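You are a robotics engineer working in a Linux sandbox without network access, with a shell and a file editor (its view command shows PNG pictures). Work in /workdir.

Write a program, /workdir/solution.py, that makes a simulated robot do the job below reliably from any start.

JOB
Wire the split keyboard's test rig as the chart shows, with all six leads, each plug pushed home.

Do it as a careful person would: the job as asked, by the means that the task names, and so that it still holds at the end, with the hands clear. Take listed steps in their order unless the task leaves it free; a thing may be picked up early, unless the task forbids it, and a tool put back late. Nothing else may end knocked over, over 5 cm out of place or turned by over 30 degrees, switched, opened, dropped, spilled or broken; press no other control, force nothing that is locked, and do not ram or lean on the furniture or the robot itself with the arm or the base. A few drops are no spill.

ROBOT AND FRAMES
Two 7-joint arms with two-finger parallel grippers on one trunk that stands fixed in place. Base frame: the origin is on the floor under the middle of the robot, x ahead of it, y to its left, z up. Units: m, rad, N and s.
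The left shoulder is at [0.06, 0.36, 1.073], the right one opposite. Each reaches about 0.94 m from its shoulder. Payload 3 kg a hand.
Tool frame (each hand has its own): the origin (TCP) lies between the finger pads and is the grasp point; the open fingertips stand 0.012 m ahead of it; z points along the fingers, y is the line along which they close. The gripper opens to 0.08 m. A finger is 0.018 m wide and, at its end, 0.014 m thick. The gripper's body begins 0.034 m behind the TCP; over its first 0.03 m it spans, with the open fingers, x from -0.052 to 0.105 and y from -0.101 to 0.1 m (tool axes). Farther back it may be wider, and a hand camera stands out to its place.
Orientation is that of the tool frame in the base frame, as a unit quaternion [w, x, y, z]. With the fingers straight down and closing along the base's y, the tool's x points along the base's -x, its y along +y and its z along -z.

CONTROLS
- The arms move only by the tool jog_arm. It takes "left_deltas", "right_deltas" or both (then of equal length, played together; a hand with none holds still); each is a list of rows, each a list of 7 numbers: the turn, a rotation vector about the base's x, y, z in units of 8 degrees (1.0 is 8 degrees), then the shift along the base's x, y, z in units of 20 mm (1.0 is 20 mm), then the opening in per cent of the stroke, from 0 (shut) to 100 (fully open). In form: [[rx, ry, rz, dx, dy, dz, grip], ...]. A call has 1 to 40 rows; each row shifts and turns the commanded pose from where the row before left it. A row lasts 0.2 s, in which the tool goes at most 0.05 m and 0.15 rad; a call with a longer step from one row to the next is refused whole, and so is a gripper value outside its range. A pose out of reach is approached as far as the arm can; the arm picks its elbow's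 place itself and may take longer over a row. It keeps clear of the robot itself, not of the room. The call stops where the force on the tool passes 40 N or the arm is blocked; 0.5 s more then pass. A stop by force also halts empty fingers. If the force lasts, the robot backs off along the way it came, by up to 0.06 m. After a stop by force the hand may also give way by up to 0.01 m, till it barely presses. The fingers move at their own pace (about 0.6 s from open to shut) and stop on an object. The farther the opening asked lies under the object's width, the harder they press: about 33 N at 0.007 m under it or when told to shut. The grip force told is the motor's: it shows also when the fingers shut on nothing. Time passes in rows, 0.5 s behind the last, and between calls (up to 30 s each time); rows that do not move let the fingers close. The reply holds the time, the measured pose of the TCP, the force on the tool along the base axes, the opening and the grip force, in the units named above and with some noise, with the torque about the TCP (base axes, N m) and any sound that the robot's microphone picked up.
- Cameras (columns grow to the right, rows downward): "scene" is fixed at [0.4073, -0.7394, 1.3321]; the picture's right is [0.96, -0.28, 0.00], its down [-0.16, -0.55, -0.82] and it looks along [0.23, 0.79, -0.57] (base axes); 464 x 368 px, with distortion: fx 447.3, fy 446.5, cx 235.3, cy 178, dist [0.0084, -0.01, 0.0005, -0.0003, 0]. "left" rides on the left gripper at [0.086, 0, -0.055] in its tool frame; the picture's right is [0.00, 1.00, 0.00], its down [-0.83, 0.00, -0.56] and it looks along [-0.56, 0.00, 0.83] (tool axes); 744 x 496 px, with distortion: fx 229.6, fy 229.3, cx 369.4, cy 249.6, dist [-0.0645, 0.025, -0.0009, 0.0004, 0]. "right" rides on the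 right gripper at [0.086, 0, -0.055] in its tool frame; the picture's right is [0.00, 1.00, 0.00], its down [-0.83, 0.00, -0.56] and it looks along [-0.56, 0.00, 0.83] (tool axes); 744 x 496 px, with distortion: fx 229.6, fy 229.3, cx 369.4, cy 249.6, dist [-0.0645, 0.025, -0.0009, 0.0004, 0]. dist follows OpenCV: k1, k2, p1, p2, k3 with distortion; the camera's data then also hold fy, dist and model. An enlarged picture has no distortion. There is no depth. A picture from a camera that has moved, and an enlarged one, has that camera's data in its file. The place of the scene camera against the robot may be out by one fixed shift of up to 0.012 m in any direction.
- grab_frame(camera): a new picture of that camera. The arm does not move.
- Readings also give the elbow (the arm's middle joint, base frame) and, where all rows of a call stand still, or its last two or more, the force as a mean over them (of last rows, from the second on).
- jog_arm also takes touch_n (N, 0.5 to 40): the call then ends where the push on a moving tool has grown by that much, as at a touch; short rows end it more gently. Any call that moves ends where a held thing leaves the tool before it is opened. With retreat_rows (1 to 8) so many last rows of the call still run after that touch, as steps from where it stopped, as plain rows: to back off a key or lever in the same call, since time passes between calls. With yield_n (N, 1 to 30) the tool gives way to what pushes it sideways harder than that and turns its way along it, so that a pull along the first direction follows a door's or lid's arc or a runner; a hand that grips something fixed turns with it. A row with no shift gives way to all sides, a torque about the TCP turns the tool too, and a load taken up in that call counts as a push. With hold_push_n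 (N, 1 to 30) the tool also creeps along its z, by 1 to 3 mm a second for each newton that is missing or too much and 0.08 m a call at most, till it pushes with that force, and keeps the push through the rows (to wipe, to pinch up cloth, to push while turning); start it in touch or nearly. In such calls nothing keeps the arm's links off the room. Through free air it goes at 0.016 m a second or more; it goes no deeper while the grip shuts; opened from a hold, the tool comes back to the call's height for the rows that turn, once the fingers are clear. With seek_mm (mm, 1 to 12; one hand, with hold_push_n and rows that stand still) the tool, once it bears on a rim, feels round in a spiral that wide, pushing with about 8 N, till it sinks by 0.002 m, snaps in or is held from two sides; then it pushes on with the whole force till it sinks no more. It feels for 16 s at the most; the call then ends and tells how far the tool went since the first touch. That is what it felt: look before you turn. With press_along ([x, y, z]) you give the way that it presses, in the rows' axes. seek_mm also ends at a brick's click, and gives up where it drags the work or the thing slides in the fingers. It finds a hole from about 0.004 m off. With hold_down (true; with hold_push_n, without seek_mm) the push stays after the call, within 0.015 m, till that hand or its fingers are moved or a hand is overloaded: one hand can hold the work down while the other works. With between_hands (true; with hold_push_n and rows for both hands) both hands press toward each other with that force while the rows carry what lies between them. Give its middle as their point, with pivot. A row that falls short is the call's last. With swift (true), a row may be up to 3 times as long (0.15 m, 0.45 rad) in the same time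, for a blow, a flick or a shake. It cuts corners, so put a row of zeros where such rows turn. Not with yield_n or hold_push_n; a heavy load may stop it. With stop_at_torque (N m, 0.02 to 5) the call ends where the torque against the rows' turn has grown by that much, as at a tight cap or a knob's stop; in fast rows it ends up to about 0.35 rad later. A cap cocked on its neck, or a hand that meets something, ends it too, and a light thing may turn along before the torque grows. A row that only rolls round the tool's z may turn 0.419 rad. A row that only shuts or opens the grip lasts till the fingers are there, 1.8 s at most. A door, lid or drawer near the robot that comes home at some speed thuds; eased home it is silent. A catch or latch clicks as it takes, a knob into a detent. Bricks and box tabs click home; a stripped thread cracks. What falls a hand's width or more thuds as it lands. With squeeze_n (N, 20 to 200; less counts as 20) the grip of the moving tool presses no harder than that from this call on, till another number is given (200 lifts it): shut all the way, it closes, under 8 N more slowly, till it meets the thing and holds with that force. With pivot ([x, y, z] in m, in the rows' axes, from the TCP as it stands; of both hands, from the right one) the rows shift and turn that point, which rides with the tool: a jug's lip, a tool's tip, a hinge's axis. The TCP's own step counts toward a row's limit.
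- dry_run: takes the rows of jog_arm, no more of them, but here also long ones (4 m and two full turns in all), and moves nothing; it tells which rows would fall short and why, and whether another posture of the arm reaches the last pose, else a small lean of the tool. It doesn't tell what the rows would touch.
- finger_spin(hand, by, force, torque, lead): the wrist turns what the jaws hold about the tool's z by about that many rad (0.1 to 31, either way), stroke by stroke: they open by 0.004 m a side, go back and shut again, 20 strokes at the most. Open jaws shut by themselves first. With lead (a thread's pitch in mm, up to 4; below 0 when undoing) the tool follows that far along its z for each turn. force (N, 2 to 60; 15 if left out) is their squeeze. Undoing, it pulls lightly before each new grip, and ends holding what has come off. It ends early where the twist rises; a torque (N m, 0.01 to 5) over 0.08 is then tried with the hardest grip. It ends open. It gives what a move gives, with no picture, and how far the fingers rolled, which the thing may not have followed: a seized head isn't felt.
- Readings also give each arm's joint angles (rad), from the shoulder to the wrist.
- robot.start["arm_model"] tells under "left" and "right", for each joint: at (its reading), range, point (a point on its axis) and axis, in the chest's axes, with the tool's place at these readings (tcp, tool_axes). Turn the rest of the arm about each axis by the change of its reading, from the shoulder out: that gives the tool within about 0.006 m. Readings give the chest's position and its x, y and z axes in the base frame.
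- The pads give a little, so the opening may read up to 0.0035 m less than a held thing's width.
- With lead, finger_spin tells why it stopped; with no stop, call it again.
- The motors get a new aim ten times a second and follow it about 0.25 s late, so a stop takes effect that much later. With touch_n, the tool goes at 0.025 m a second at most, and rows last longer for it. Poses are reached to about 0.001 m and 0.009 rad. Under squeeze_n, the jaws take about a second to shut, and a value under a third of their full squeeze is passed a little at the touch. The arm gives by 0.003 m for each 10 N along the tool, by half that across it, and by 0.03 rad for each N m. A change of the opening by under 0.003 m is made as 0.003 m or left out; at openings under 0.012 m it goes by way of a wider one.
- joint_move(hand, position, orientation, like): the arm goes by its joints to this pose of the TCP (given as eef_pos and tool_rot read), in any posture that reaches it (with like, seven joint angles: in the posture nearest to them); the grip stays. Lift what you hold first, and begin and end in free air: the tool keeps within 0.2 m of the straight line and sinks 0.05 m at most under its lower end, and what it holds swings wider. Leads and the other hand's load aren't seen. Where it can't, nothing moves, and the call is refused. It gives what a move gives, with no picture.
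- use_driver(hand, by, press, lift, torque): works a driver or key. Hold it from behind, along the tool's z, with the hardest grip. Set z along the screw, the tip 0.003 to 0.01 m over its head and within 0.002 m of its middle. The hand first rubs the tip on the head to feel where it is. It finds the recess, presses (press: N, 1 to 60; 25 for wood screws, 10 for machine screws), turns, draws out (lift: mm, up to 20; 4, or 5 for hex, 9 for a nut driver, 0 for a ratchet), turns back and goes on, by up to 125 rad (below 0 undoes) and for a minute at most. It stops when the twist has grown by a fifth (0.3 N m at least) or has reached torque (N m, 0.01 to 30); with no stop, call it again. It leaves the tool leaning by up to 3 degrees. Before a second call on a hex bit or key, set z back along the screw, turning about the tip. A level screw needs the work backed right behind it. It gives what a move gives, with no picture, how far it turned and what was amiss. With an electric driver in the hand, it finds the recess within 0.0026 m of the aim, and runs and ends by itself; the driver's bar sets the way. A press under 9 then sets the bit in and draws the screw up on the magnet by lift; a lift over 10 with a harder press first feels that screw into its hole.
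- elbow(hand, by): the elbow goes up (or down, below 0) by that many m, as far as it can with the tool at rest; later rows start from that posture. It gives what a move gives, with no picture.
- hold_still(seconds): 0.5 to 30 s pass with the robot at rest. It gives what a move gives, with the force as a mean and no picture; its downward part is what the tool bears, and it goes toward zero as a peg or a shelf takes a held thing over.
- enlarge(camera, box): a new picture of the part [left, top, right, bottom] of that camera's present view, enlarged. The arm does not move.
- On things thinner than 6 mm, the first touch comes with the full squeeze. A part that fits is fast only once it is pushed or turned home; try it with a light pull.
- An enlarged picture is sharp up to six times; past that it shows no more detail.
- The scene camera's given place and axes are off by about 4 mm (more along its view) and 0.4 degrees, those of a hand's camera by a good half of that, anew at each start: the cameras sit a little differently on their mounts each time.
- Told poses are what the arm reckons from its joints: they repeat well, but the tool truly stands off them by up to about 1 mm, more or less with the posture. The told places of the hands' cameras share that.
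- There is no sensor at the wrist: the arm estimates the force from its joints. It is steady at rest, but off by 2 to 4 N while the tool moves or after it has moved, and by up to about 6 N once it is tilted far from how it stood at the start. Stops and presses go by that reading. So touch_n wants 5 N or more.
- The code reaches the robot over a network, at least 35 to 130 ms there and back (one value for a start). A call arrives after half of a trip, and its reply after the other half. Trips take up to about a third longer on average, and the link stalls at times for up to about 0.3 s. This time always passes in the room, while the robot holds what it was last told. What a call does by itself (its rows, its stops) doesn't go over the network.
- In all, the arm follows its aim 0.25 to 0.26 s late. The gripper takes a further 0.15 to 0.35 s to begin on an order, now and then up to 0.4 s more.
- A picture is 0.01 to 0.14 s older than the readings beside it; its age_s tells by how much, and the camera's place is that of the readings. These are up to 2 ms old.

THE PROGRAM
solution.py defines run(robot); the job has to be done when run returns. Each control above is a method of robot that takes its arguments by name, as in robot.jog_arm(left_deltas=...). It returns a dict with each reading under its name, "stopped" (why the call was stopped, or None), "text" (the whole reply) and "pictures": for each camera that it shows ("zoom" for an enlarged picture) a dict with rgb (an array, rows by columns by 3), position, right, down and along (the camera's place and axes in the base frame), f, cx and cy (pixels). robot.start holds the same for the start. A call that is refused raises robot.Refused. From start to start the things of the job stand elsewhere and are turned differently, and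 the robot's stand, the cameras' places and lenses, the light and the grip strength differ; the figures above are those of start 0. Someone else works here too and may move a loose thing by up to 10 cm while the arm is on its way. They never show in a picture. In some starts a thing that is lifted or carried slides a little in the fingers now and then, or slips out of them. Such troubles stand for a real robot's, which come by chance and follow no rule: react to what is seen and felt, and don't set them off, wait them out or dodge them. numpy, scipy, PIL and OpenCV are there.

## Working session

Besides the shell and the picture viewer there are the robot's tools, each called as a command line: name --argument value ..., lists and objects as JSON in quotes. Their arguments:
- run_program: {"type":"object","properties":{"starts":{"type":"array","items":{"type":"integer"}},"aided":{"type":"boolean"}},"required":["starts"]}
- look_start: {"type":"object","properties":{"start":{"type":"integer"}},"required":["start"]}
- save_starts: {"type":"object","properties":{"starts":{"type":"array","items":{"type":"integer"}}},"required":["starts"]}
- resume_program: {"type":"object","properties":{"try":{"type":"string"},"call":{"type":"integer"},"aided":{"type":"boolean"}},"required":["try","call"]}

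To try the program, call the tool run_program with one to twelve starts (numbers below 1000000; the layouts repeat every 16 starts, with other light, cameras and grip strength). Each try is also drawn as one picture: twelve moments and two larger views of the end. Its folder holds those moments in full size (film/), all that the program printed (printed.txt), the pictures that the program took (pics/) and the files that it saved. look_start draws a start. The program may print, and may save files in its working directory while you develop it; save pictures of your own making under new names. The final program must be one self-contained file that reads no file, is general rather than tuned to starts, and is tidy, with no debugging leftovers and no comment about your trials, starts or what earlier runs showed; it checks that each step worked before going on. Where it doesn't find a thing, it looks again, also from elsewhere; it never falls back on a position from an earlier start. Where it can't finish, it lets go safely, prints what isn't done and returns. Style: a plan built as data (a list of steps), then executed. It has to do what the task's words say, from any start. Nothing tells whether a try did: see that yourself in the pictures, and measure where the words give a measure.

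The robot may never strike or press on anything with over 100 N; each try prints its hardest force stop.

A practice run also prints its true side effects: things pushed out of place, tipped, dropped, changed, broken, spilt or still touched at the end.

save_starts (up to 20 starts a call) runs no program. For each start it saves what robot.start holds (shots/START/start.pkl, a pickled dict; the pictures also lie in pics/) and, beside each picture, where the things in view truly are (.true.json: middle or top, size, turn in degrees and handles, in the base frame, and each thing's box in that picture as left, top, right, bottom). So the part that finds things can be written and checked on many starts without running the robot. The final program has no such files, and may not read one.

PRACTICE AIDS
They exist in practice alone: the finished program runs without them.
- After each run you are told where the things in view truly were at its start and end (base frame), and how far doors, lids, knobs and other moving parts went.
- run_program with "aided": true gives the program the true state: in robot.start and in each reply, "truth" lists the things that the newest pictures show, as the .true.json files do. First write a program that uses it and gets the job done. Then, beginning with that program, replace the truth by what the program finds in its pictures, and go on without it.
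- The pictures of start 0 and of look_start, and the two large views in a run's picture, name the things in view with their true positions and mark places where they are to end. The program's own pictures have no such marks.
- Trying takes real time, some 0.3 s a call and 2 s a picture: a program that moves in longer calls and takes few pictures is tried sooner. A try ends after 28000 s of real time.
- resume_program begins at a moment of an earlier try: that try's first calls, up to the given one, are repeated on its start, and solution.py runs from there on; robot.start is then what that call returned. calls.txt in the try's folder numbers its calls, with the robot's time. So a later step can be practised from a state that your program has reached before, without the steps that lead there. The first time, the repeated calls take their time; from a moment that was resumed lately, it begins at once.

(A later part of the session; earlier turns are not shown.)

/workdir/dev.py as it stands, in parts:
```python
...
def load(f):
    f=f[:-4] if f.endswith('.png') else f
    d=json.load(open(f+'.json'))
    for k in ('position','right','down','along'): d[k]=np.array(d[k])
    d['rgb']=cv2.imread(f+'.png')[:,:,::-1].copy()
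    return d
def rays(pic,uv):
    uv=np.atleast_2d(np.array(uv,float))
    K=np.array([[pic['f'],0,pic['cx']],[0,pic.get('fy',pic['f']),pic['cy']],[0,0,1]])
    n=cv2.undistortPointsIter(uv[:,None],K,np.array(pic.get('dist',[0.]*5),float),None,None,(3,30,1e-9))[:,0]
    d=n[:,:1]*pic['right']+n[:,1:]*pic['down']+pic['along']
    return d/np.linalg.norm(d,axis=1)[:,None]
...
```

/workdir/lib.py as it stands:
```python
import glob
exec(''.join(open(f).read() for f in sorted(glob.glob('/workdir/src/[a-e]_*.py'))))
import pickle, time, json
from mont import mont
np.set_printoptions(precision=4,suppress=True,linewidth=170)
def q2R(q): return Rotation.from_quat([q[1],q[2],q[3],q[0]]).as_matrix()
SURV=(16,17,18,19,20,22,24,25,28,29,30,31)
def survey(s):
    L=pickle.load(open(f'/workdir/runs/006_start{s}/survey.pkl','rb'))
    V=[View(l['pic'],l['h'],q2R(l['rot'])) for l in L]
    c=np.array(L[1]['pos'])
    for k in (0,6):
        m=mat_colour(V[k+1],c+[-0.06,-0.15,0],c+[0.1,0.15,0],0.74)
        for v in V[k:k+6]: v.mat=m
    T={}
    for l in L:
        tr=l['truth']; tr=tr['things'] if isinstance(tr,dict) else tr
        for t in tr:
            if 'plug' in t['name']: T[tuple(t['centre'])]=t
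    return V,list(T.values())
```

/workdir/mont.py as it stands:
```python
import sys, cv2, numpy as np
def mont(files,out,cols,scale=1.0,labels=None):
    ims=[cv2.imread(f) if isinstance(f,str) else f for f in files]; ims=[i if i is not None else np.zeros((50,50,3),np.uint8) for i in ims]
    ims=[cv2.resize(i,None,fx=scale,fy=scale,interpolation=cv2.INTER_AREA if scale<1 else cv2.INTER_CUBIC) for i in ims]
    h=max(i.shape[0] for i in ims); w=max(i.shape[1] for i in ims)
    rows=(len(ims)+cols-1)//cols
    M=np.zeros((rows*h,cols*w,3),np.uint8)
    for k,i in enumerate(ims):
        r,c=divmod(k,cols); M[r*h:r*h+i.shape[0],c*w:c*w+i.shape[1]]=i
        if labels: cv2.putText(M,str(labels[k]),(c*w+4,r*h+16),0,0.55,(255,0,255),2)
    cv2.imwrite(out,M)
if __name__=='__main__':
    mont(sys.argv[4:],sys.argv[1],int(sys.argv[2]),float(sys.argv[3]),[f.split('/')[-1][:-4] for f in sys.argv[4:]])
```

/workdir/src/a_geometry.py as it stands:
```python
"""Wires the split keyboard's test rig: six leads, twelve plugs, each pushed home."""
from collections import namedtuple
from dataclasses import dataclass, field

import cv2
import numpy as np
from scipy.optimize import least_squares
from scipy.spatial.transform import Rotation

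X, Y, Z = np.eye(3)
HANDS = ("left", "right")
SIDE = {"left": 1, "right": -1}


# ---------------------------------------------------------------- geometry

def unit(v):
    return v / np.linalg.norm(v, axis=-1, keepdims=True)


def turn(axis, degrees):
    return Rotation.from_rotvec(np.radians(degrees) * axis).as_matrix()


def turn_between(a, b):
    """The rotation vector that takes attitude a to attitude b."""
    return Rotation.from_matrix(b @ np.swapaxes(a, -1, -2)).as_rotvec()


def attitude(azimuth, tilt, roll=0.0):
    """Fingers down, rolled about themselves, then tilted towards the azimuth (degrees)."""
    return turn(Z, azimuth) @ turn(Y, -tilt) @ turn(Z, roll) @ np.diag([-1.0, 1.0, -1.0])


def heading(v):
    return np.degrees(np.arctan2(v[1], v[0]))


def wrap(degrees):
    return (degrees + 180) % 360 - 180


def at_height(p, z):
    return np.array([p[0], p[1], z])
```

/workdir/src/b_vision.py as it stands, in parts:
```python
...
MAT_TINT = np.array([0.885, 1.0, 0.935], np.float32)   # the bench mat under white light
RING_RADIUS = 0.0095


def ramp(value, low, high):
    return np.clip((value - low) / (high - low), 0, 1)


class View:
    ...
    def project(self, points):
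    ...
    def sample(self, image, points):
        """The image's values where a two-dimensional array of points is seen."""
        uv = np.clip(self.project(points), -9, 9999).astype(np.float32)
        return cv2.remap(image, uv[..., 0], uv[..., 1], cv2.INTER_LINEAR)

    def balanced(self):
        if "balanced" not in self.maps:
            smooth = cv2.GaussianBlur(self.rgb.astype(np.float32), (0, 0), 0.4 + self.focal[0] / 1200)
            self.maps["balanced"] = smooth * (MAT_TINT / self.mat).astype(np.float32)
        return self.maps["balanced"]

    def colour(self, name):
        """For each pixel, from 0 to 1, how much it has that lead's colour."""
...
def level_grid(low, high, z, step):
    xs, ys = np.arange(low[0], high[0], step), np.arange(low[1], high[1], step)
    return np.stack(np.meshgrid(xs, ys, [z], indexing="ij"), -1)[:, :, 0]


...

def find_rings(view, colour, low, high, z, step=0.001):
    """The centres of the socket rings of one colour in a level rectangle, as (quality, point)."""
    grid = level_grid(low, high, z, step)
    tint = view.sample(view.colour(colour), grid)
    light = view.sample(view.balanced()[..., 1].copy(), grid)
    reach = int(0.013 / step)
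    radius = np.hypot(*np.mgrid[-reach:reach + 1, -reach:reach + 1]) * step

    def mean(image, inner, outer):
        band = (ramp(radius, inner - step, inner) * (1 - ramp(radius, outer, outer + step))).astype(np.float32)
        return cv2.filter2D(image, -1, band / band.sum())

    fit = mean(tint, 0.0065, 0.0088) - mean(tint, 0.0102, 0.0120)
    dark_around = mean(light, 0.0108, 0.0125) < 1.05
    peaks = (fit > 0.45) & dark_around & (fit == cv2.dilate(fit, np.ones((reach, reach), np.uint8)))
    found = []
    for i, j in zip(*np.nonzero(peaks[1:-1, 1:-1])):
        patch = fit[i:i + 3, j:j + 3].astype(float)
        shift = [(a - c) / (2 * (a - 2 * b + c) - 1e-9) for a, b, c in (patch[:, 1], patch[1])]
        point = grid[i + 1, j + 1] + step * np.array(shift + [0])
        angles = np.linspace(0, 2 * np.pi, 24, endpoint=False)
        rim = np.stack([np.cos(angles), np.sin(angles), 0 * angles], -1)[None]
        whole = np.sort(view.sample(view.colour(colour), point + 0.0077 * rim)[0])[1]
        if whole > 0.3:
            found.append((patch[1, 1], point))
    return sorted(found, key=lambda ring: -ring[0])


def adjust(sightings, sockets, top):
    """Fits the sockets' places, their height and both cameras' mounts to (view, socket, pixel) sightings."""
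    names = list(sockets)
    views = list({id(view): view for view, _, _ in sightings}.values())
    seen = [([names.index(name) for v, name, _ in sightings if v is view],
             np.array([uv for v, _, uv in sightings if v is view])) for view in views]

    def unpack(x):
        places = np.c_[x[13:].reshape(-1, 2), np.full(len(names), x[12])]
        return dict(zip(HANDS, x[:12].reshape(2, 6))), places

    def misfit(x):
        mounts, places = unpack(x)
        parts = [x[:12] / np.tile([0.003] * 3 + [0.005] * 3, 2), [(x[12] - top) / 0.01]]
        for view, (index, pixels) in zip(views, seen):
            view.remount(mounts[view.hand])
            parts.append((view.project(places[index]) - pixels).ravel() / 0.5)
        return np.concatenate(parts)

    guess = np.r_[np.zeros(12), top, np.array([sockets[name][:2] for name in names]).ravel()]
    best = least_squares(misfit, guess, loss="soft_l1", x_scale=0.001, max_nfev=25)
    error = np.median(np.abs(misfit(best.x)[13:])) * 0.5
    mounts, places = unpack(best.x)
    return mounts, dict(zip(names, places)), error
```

View /workdir/view/a.png

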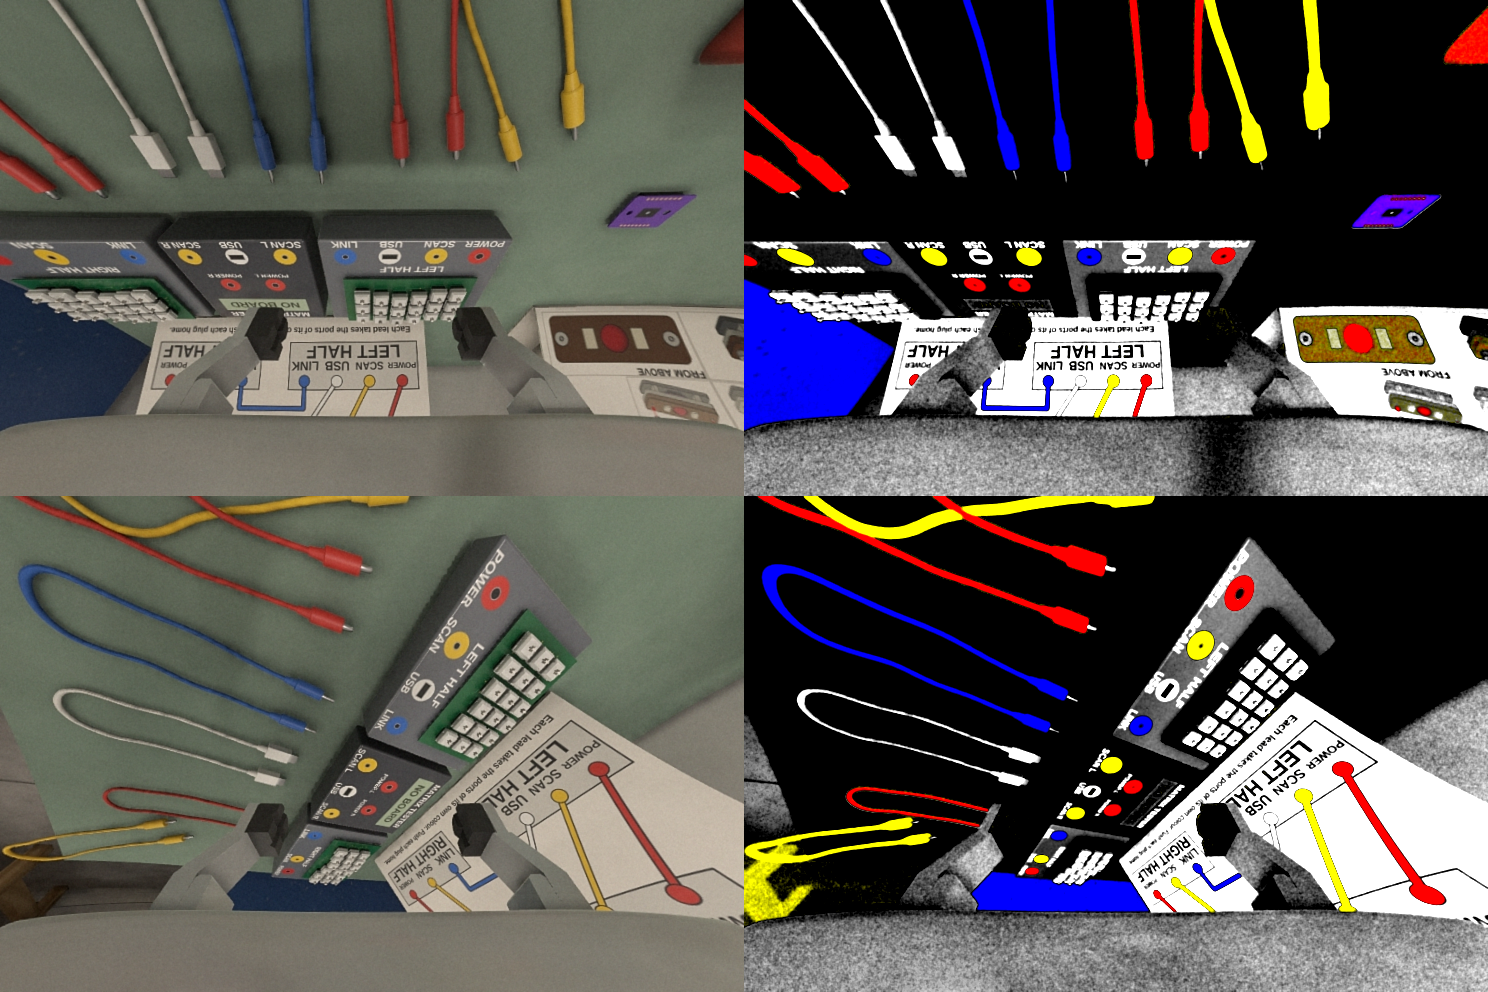

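```bash
cd /workdir; cat > t4.py <<'E'
from lib import *
ims=[]
for s,k in((22,2),(16,8),(31,11)):
    V,T=survey(s); v=V[k]
    R=[p for c in('yellow','red') for q,p in find_rings(v,c,(0.55,-0.45),(0.95,0.45),0.78) if q>0.7]
    c=np.median(R,0)
    g=level_grid(c-[0.03,0.25,0],c+[0.075,0.25,0],0.78,0.00033)
    ims.append(v.sample(v.rgb,g)[::-1,::-1,::-1].copy())
    p=[p for q,p in find_rings(v,'yellow',(0.55,-0.45),(0.95,0.45),0.78)][0]
    a=np.linspace(0,6.28,40); rim=np.stack([np.cos(a),np.sin(a),0*a],-1)[None]
    print([ (r,round(float(np.median(v.sample(v.balanced()[...,0].copy(),p+r*rim/1000))),2)) for r in np.arange(0,14,1).tolist()])
mont(ims,'view/a.png',1)
E
python3 t4.py
```

```text
[(0, 0.53), (1, 0.69), (2, 1.13), (3, 1.58), (4, 1.73), (5, 1.75), (6, 1.76), (7, 1.76), (8, 1.72), (9, 1.55), (10, 1.21), (11, 0.98), (12, 0.9), (13, 0.89)]
numpy/_core/fromnumeric.py:3860: RuntimeWarning: Mean of empty slice.
  return _methods._mean(a, axis=axis, dtype=dtype,
numpy/_core/_methods.py:144: RuntimeWarning: invalid value encountered in scalar divide
  ret = ret.dtype.type(ret / rcount)
Traceback (most recent call last):
  File "/workdir/t4.py", line 7, in <module>
    g=level_grid(c-[0.03,0.25,0],c+[0.075,0.25,0],0.78,0.00033)
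  File "<string>", line 122, in level_grid
ValueError: arange: cannot compute length
```

View /workdir/view/a.png

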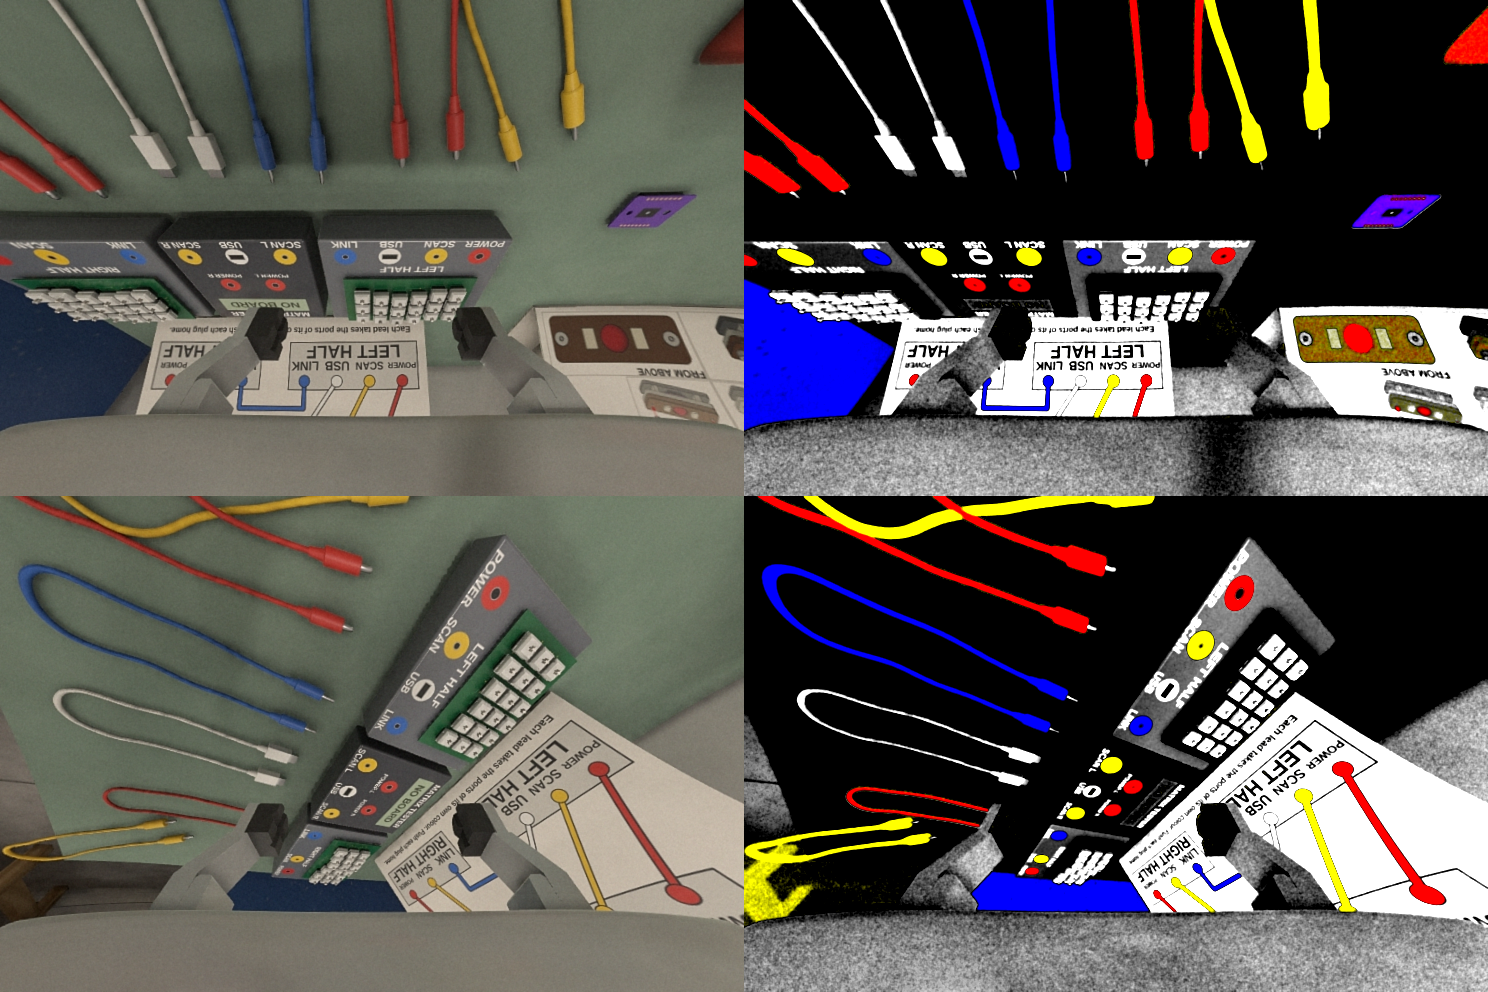

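```bash
cd /workdir; python3 - <<'E'
s=open('src/b_vision.py').read()
a=s.index('def find_rings'); b=s.index('def adjust')
new='''def find_rings(view, colour, low, high, z, step=0.001):
    """The socket rings of one colour in a level rectangle, best first, as (likeness, centre)."""
    grid = level_grid(low, high, z, step)
    rgb = view.sample(view.balanced(), grid)
    weights, hole = RING_LOOK[colour]
    tint = rgb @ np.array(weights, np.float32)
    reach = int(0.0125 / step)
    x, y = np.mgrid[-reach:reach + 1, -reach:reach + 1] * step
    radius = np.hypot(x, y)
    slot = np.maximum(abs(x) - hole[0], abs(y) - hole[1]) if hole[0] != hole[1] else radius - hole[0]
    model = ((1 - ramp(radius - RING_RADIUS, -0.001, 0.001)) * ramp(slot, -0.001, 0.001)).astype(np.float32)
    likeness = np.nan_to_num(cv2.matchTemplate(tint, model, cv2.TM_CCOEFF_NORMED))
    peaks = (likeness > 0.72) & (likeness == cv2.dilate(likeness, np.ones((reach, reach), np.uint8)))
    found = []
    for i, j in zip(*np.nonzero(peaks[1:-1, 1:-1])):
        patch = likeness[i:i + 3, j:j + 3].astype(float)
        shift = [(a - c) / (2 * (a - 2 * b + c) - 1e-9) for a, b, c in (patch[:, 1], patch[1])]
        centre = grid[i + 1 + reach, j + 1 + reach] + step * np.array(shift + [0])
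        rim = view.sample(view.colour(colour), centre + 0.0078 * CIRCLE[None])[0]
        around = view.sample(view.balanced(), centre + 0.0122 * CIRCLE[None])[0]
        if np.sort(rim)[1] > 0.4 and np.median(around[:, 1]) < 1.25 * np.median(view.sample(
                view.balanced(), centre + 0.0078 * CIRCLE[None])[0].max(-1)) / 1.5:
            found.append((patch[1, 1], centre))
    return sorted(found, key=lambda ring: -ring[0])


'''
s=s[:a]+new+s[b:]
s=s.replace("RING_RADIUS = 0.0095\n","""RING_RADIUS = 0.0096
RING_LOOK = {   # the mix of channels that sets a ring off from its box, and its hole's half sizes
    "red": ((1, -1, 0), (0.0036, 0.0036)),
    "yellow": ((0.5, 0.5, -1), (0.0022, 0.0022)),
    "blue": ((-1, 0, 1), (0.0022, 0.0022)),
    "white": ((0.33, 0.33, 0.33), (0.0026, 0.0064)),
}
CIRCLE = np.array([[np.cos(a), np.sin(a), 0] for a in np.arange(24) * np.pi / 12])
""")
open('src/b_vision.py','w').write(s)
E
cat > t4.py <<'E'
from lib import *
for s in SURV:
    V,T=survey(s); t0=time.time()
    R=[[find_rings(v,c,(0.55,-0.45),(0.95,0.45),0.78) for c in('red','yellow','white','blue')] for v in V]
    print(s,' '.join(''.join(str(len(r)) for r in rv) for rv in R),round(time.time()-t0,1))
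    if s in (16,31):
        for k in (2,3,11): print('   ',[[round(q,2) for q,p in r] for r in R[k]].__repr__().replace('np.float64',''))
E
python3 t4.py
```

```text
16 3422 3311 4422 4422 3322 3422 3522 3311 4422 4422 3312 4422 2.4
    [[(0.94), (0.92), (0.91), (0.84)], [(0.94), (0.94), (0.93), (0.93)], [(0.9), (0.83)], [(0.96), (0.94)]]
    [[(0.97), (0.93), (0.91), (0.78)], [(0.96), (0.94), (0.92), (0.88)], [(0.89), (0.82)], [(0.95), (0.91)]]
    [[(0.94), (0.94), (0.92), (0.89)], [(0.96), (0.95), (0.95), (0.92)], [(0.89), (0.78)], [(0.96), (0.94)]]
17 3422 3321 3422 4422 3321 3422 2422 4211 4422 3422 3312 4422 1.9
18 3422 3221 4422 4522 3322 4422 2422 3212 4422 4412 3312 4412 2.5
19 3422 3321 4422 4422 3321 3422 2422 4211 4422 4422 3312 4422 2.3
20 2312 3221 4522 4422 3322 4422 2412 3211 4422 4422 3312 4422 1.8
22 3422 3321 3422 4422 3321 3422 2422 4211 4422 4422 3312 4422 2.0
24 3422 3311 4422 4422 3322 3422 3422 3311 3422 4422 3312 3422 2.2
25 3422 3321 4422 4422 3322 4422 2402 3211 4422 4412 3312 4422 2.4
28 3422 3221 4422 4422 3322 4422 2412 2212 4422 5422 3312 4422 2.1
29 3422 3321 4422 4422 3322 4422 2422 3211 4422 4422 3312 4422 2.1
30 4422 4311 4422 4422 3321 3322 3522 4411 4422 4422 3312 3422 1.9
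31 2412 2222 4422 4422 3322 4422 3322 3311 4422 4312 3312 4422 2.1
    [[(0.91), (0.89), (0.88), (0.87)], [(0.93), (0.92), (0.92), (0.91)], [(0.91), (0.79)], [(0.95), (0.92)]]
    [[(0.96), (0.92), (0.9), (0.78)], [(0.95), (0.93), (0.91), (0.87)], [(0.92), (0.78)], [(0.95), (0.92)]]
    [[(0.94), (0.9), (0.89), (0.87)], [(0.95), (0.94), (0.92), (0.9)], [(0.92), (0.74)], [(0.95), (0.94)]]
```

```bash
cd /workdir; cat >> src/b_vision.py <<'E'
def identify(views, low, high, top):
    """Names the rings that the views agree on. Returns the sockets and their sightings, or None."""
    sockets, sightings = {}, []
    for colour, names in SOCKETS.items():
        groups = []
        for view in views:
            for likeness, centre in find_rings(view, colour, low, high, top):
                group = next((g for g in groups if np.linalg.norm(g[0][2] - centre) < 0.014), None)
                if group is None:
                    groups.append(group := [])
                group.append((likeness, view, centre))
        groups = sorted((g for g in groups if len(g) > 1), key=lambda g: -sum(r[0] for r in g))[:len(names)]
        if len(groups) < len(names):
            return None
        for name, group in zip(names, sorted(groups, key=lambda g: -g[0][2][1])):
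            sockets[name] = np.median([centre for _, _, centre in group], axis=0)
            sightings += [(view, name, view.project(centre)) for _, view, centre in group]
    row = np.array([sockets[name] for name in FRONT_ROW])
    in_order = np.all(np.diff(row[:, 1]) < -0.025) and np.ptp(row[:, 0]) < 0.06
    return (sockets, sightings) if in_order else None


E
cat >> src/a_geometry.py <<'E'
# ---------------------------------------------------------------- the rig

SOCKETS = {   # by ring colour, from left to right
    "red": ("left POWER", "tester POWER L", "tester POWER R", "right POWER"),
    "yellow": ("left SCAN", "tester SCAN L", "tester SCAN R", "right SCAN"),
    "white": ("left USB", "tester USB"),
    "blue": ("left LINK", "right LINK"),
}
FRONT_ROW = ("left POWER", "left SCAN", "left USB", "left LINK", "tester SCAN L", "tester USB",
             "tester SCAN R", "right LINK", "right SCAN", "right POWER")


E
cat > t4.py <<'E'
from lib import *
out={}
for s in SURV:
    V,T=survey(s); t0=time.time()
    S,si=identify(V,(0.55,-0.45),(0.95,0.45),0.78); m,P,e=adjust(si,S,0.78)
    out[s]=(m,P)
    V,T=survey(s); t0=time.time()
    S,si=identify([V[k] for k in(3,4,5,9,10,11)],(0.55,-0.45),(0.95,0.45),0.78); m2,P2,e2=adjust(si,S,0.78)
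    f=lambda m:np.r_[m[:3]*1000,np.degrees(m[3:])].round(1)
    print(s,'err %.2f %.2f'%(e,e2),'top %.4f %.4f'%(P['left USB'][2],P2['left USB'][2]),f(m['left']),f(m2['left'])[:3],f(m['right']),f(m2['right'])[:3],'%.1fs'%(time.time()-t0))
pickle.dump(out,open('calib.pkl','wb'))
for s in SURV:
    P=out[s][1]; c=P['tester USB']; print(s,c[:2].round(3),' '.join('%d,%d'%tuple(((P[n]-c)[:2]*1000).round()) for n in FRONT_ROW+('tester POWER L','tester POWER R')))
E
python3 t4.py
```

```text
16 err 0.11 0.11 top 0.7796 0.7793 [-0.6  2.8  0.2 -0.  -0.1  0.2] [-1.   2.3  0.5] [ 1.   1.6 -0.5  0.2 -0.1  0.1] [1.1 1.3 0.3] 1.5s
17 err 0.15 0.10 top 0.7804 0.7799 [ 2.8  0.9 -3.5  0.2 -0.2 -0.4] [ 2.1  1.6 -2.3] [-0.6  0.5  0.1 -0.3 -0.5 -0.3] [-0.9  1.2  0.2] 1.4s
18 err 0.09 0.10 top 0.7800 0.7800 [-0.5  2.1 -1.   0.1  0.3 -0.1] [-0.6  2.8 -0.8] [-1.9 -1.   3.3 -0.1  0.2 -0.4] [-1.4 -0.9  3.6] 1.3s
19 err 0.26 0.10 top 0.7796 0.7802 [ 0.4  0.3  0.2 -0.3 -0.1 -0. ] [0.3 1.8 0.7] [ 0.1  0.7 -4.7  0.2  0.3 -0. ] [ 0.5  1.1 -5.1] 1.3s
20 err 0.14 0.13 top 0.7784 0.7780 [ 2.5  0.5 -2.6 -0.4  0.2 -0.2] [ 2.4  0.2 -2.7] [-1.2  3.2  5.1 -0.1 -0.1  0.2] [-1.1  3.   5.4] 1.4s
22 err 0.19 0.13 top 0.7800 0.7805 [ 0.2 -0.3 -4.9 -0.1 -0.1 -0.1] [-0.1 -1.5 -5.4] [ 1.1 -0.4  0.1 -0.1 -0.   0. ] [ 1.1 -1.6  0.3] 1.3s
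24 err 0.12 0.14 top 0.7800 0.7797 [-2.  -0.4 -1.2  0.2  0.1 -0.1] [-2.  -1.6 -1.3] [-1.1  0.1  0.7  0.2 -0.2 -0.3] [-1.1 -0.7  1.3] 1.2s
25 err 0.18 0.12 top 0.7795 0.7796 [ 4.2 -0.2 -5.3  0.1  0.3  0.1] [ 4.7 -0.9 -5.8] [ 1.7  1.  -1.4  0.2 -0.1 -0. ] [ 1.6 -0.4 -1.4] 1.2s
28 err 0.17 0.15 top 0.7787 0.7787 [ 0.4 -1.  -0.3 -0.2  0.1 -0.1] [-0.1 -2.6 -0.7] [ 2.5  0.1 -1.1 -0.2 -0.3 -0. ] [ 2.2 -1.  -0.5] 1.1s
29 err 0.11 0.06 top 0.7797 0.7791 [ 2.3  1.1 -2.3 -0.  -0.1 -0.2] [ 2.4  1.  -2.3] [ 1.8 -0.8 -2.1  0.  -0.1 -0.2] [ 1.6 -1.  -2.1] 1.3s
30 err 0.20 0.12 top 0.7811 0.7812 [-1.1  1.8  2.5  0.1 -0.  -0. ] [-1.   0.2  3.2] [-0.8  3.7 -1.   0.2 -0.2 -0. ] [-1.7  3.1 -0.1] 1.3s
31 err 0.18 0.14 top 0.7798 0.7796 [ 1.3  1.8 -2.2 -0.1  0.1  0.1] [ 1.6  3.4 -1.9] [ 0.4  0.1 -3.   0.2 -0.1  0.1] [ 0.4  1.7 -3.5] 1.2s
16 [ 0.741 -0.06 ] 12,229 11,189 10,148 9,108 0,45 0,0 0,-45 0,-100 0,-172 0,-217 42,24 42,-24
17 [0.791 0.09 ] -1,222 -1,182 0,140 0,100 0,45 0,0 0,-45 -4,-107 -1,-180 1,-225 42,24 42,-24
18 [ 0.792 -0.01 ] 0,222 0,182 0,140 0,100 0,45 0,0 0,-45 0,-100 0,-172 0,-217 42,24 42,-24
19 [ 0.791 -0.11 ] 0,222 0,182 0,140 0,100 0,45 0,0 0,-45 9,-102 4,-174 0,-219 42,24 42,-24
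20 [0.743 0.039] 2,231 -1,191 -3,148 -6,108 0,45 0,0 0,-45 0,-100 0,-172 0,-217 42,24 42,-24
22 [ 0.74  -0.061] -1,221 -1,181 0,140 0,100 0,45 0,0 0,-45 0,-100 0,-172 0,-217 42,24 42,-24
24 [ 0.742 -0.06 ] 0,222 0,182 0,140 0,100 0,45 0,0 0,-45 3,-107 5,-179 6,-224 42,24 42,-24
25 [0.791 0.09 ] 0,224 0,183 0,141 0,101 0,45 0,0 0,-45 0,-101 0,-173 0,-219 42,24 42,-24
28 [ 0.741 -0.111] 8,232 5,192 3,150 0,110 0,45 0,0 0,-45 0,-100 0,-172 0,-217 42,24 42,-24
29 [ 0.791 -0.06 ] 0,222 0,182 0,140 0,100 0,45 0,0 0,-45 0,-100 0,-173 0,-218 42,24 42,-24
30 [ 0.791 -0.06 ] -2,222 -2,182 -1,140 -1,101 0,45 0,0 0,-45 0,-99 -1,-171 -1,-216 42,24 41,-24
31 [ 0.692 -0.059] 0,222 0,182 0,140 0,100 0,45 0,0 0,-45 0,-100 0,-173 0,-218 42,24 42,-24
```

```bash
cd /workdir; cat > t5.py <<'E'
from dev import *
np.set_printoptions(precision=3,suppress=True)
a=load('runs/006_start16/pics/020_right'); b=load('runs/007_start13/pics/015_zoom'); c=load('runs/006_start16/pics/032_right')
oa=np.array([0.741,-0.06,0]); ob=np.array([0.791,-0.06,0])
def line(p,uv,o):
    d=rays(p,np.array(uv)/1.2); return p['position']-o,d
def vert(pa,da,pb,db):
    t=np.linalg.solve(np.c_[da[:2],-db[:2]],(pb-pa)[:2]); return pa+t[0]*da,pb+t[1]*db
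pa,da=line(a,[(10,402),(265,240)],oa); pb,db=line(b,[(328,115),(332,250)],ob)
for i in (0,1): print('edge',vert(pa,da[i],pb,db[0]))
e=vert(pa,da[0],pb,db[0])[1]
# handle end (second drawer) and top handle
for uv in [(352,137),(352,217),(352,280)]:
    p,d=line(b,[uv],ob); print('handle ray at y', [ (p+d[0]*(y-p[1])/d[0][1]) for y in (e[1]-0.02,e[1]-0.05)])
for uv in [(143,262),(243,218),(258,178)]:
    p,d=line(a,[uv],oa); print('handle a', [ (p+d[0]*(y-p[1])/d[0][1]) for y in (e[1]-0.02,e[1]-0.05)])
for uv in [(222,30),(277,30),(226,105)]:
    p,d=line(b,[uv],ob); print('glass', [ (p+d[0]*(y-p[1])/d[0][1]) for y in (e[1]-0.08,e[1]-0.15)])
# chart corners from 032_right and 020_right
def tri(p,d,q,f):
    t=np.linalg.lstsq(np.c_[d,-f],q-p,rcond=None)[0]; return p+t[0]*d,q+t[1]*f
p,d=line(c,[(1295-893,881-595),(1600-893,882-595),(1300-893,1080-595)],oa)
print('chart base',[p+x*(0.742-p[2])/x[2] for x in d[:2]])
q,f=line(b,[(78,96)],ob); print('chart top',tri(p,d[2],q,f[0]))
# keys: corner key of right half in 027_right and 032_right
k=load('runs/006_start16/pics/027_right'); p,d=line(k,[(1100-893,135)],oa); q,f=line(c,[(1172-893,845-595)],oa); print('key',tri(p,d[0],q,f[0]))
p,d=line(a,[(203,0),(365,478)],oa); print('table edge',[p+x*(0.74-p[2])/x[2] for x in d])
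E
python3 t5.py
```

```text
edge (array([-0.063, -0.434,  0.88 ]), array([-0.063, -0.434,  0.97 ]))
edge (array([-0.068, -0.416,  0.624]), array([-0.068, -0.416,  0.972]))
handle ray at y [array([-0.102, -0.454,  0.931]), array([-0.093, -0.484,  0.927])]
handle ray at y [array([-0.107, -0.454,  0.786]), array([-0.099, -0.484,  0.778])]
handle ray at y [array([-0.112, -0.454,  0.664]), array([-0.104, -0.484,  0.652])]
handle a [array([-0.099, -0.454,  0.755]), array([-0.087, -0.484,  0.731])]
handle a [array([-0.093, -0.454,  0.6  ]), array([-0.08 , -0.484,  0.561])]
handle a [array([-0.135, -0.454,  0.534]), array([-0.127, -0.484,  0.488])]
glass [array([ 0.179, -0.514,  1.11 ]), array([ 0.214, -0.584,  1.11 ])]
glass [array([ 0.066, -0.514,  1.11 ]), array([ 0.094, -0.584,  1.11 ])]
glass [array([ 0.174, -0.514,  0.97 ]), array([ 0.208, -0.584,  0.963])]
chart base [array([ 0.2  , -0.131,  0.742]), array([0.193, 0.302, 0.742])]
chart top (array([ 0.23 , -0.113,  0.984]), array([ 0.224, -0.121,  1.018]))
key (array([ 0.041, -0.211,  0.792]), array([ 0.044, -0.208,  0.794]))
table edge [array([-0.273, -0.315,  0.74 ]), array([ 0.395, -0.323,  0.74 ])]
```

```bash
cd /workdir; rm -f view/a.png; python3 mont.py view/a.png 3 0.7 runs/005_start0/pics/0{13,56}_zoom.png runs/005_start0/pics/012_left.png $(ls runs/005_start16/pics/*zoom.png | sed -n '2p;10p') $(ls runs/005_start32/pics/*zoom.png | sed -n 2p) && echo ok
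```

```text
ok
```

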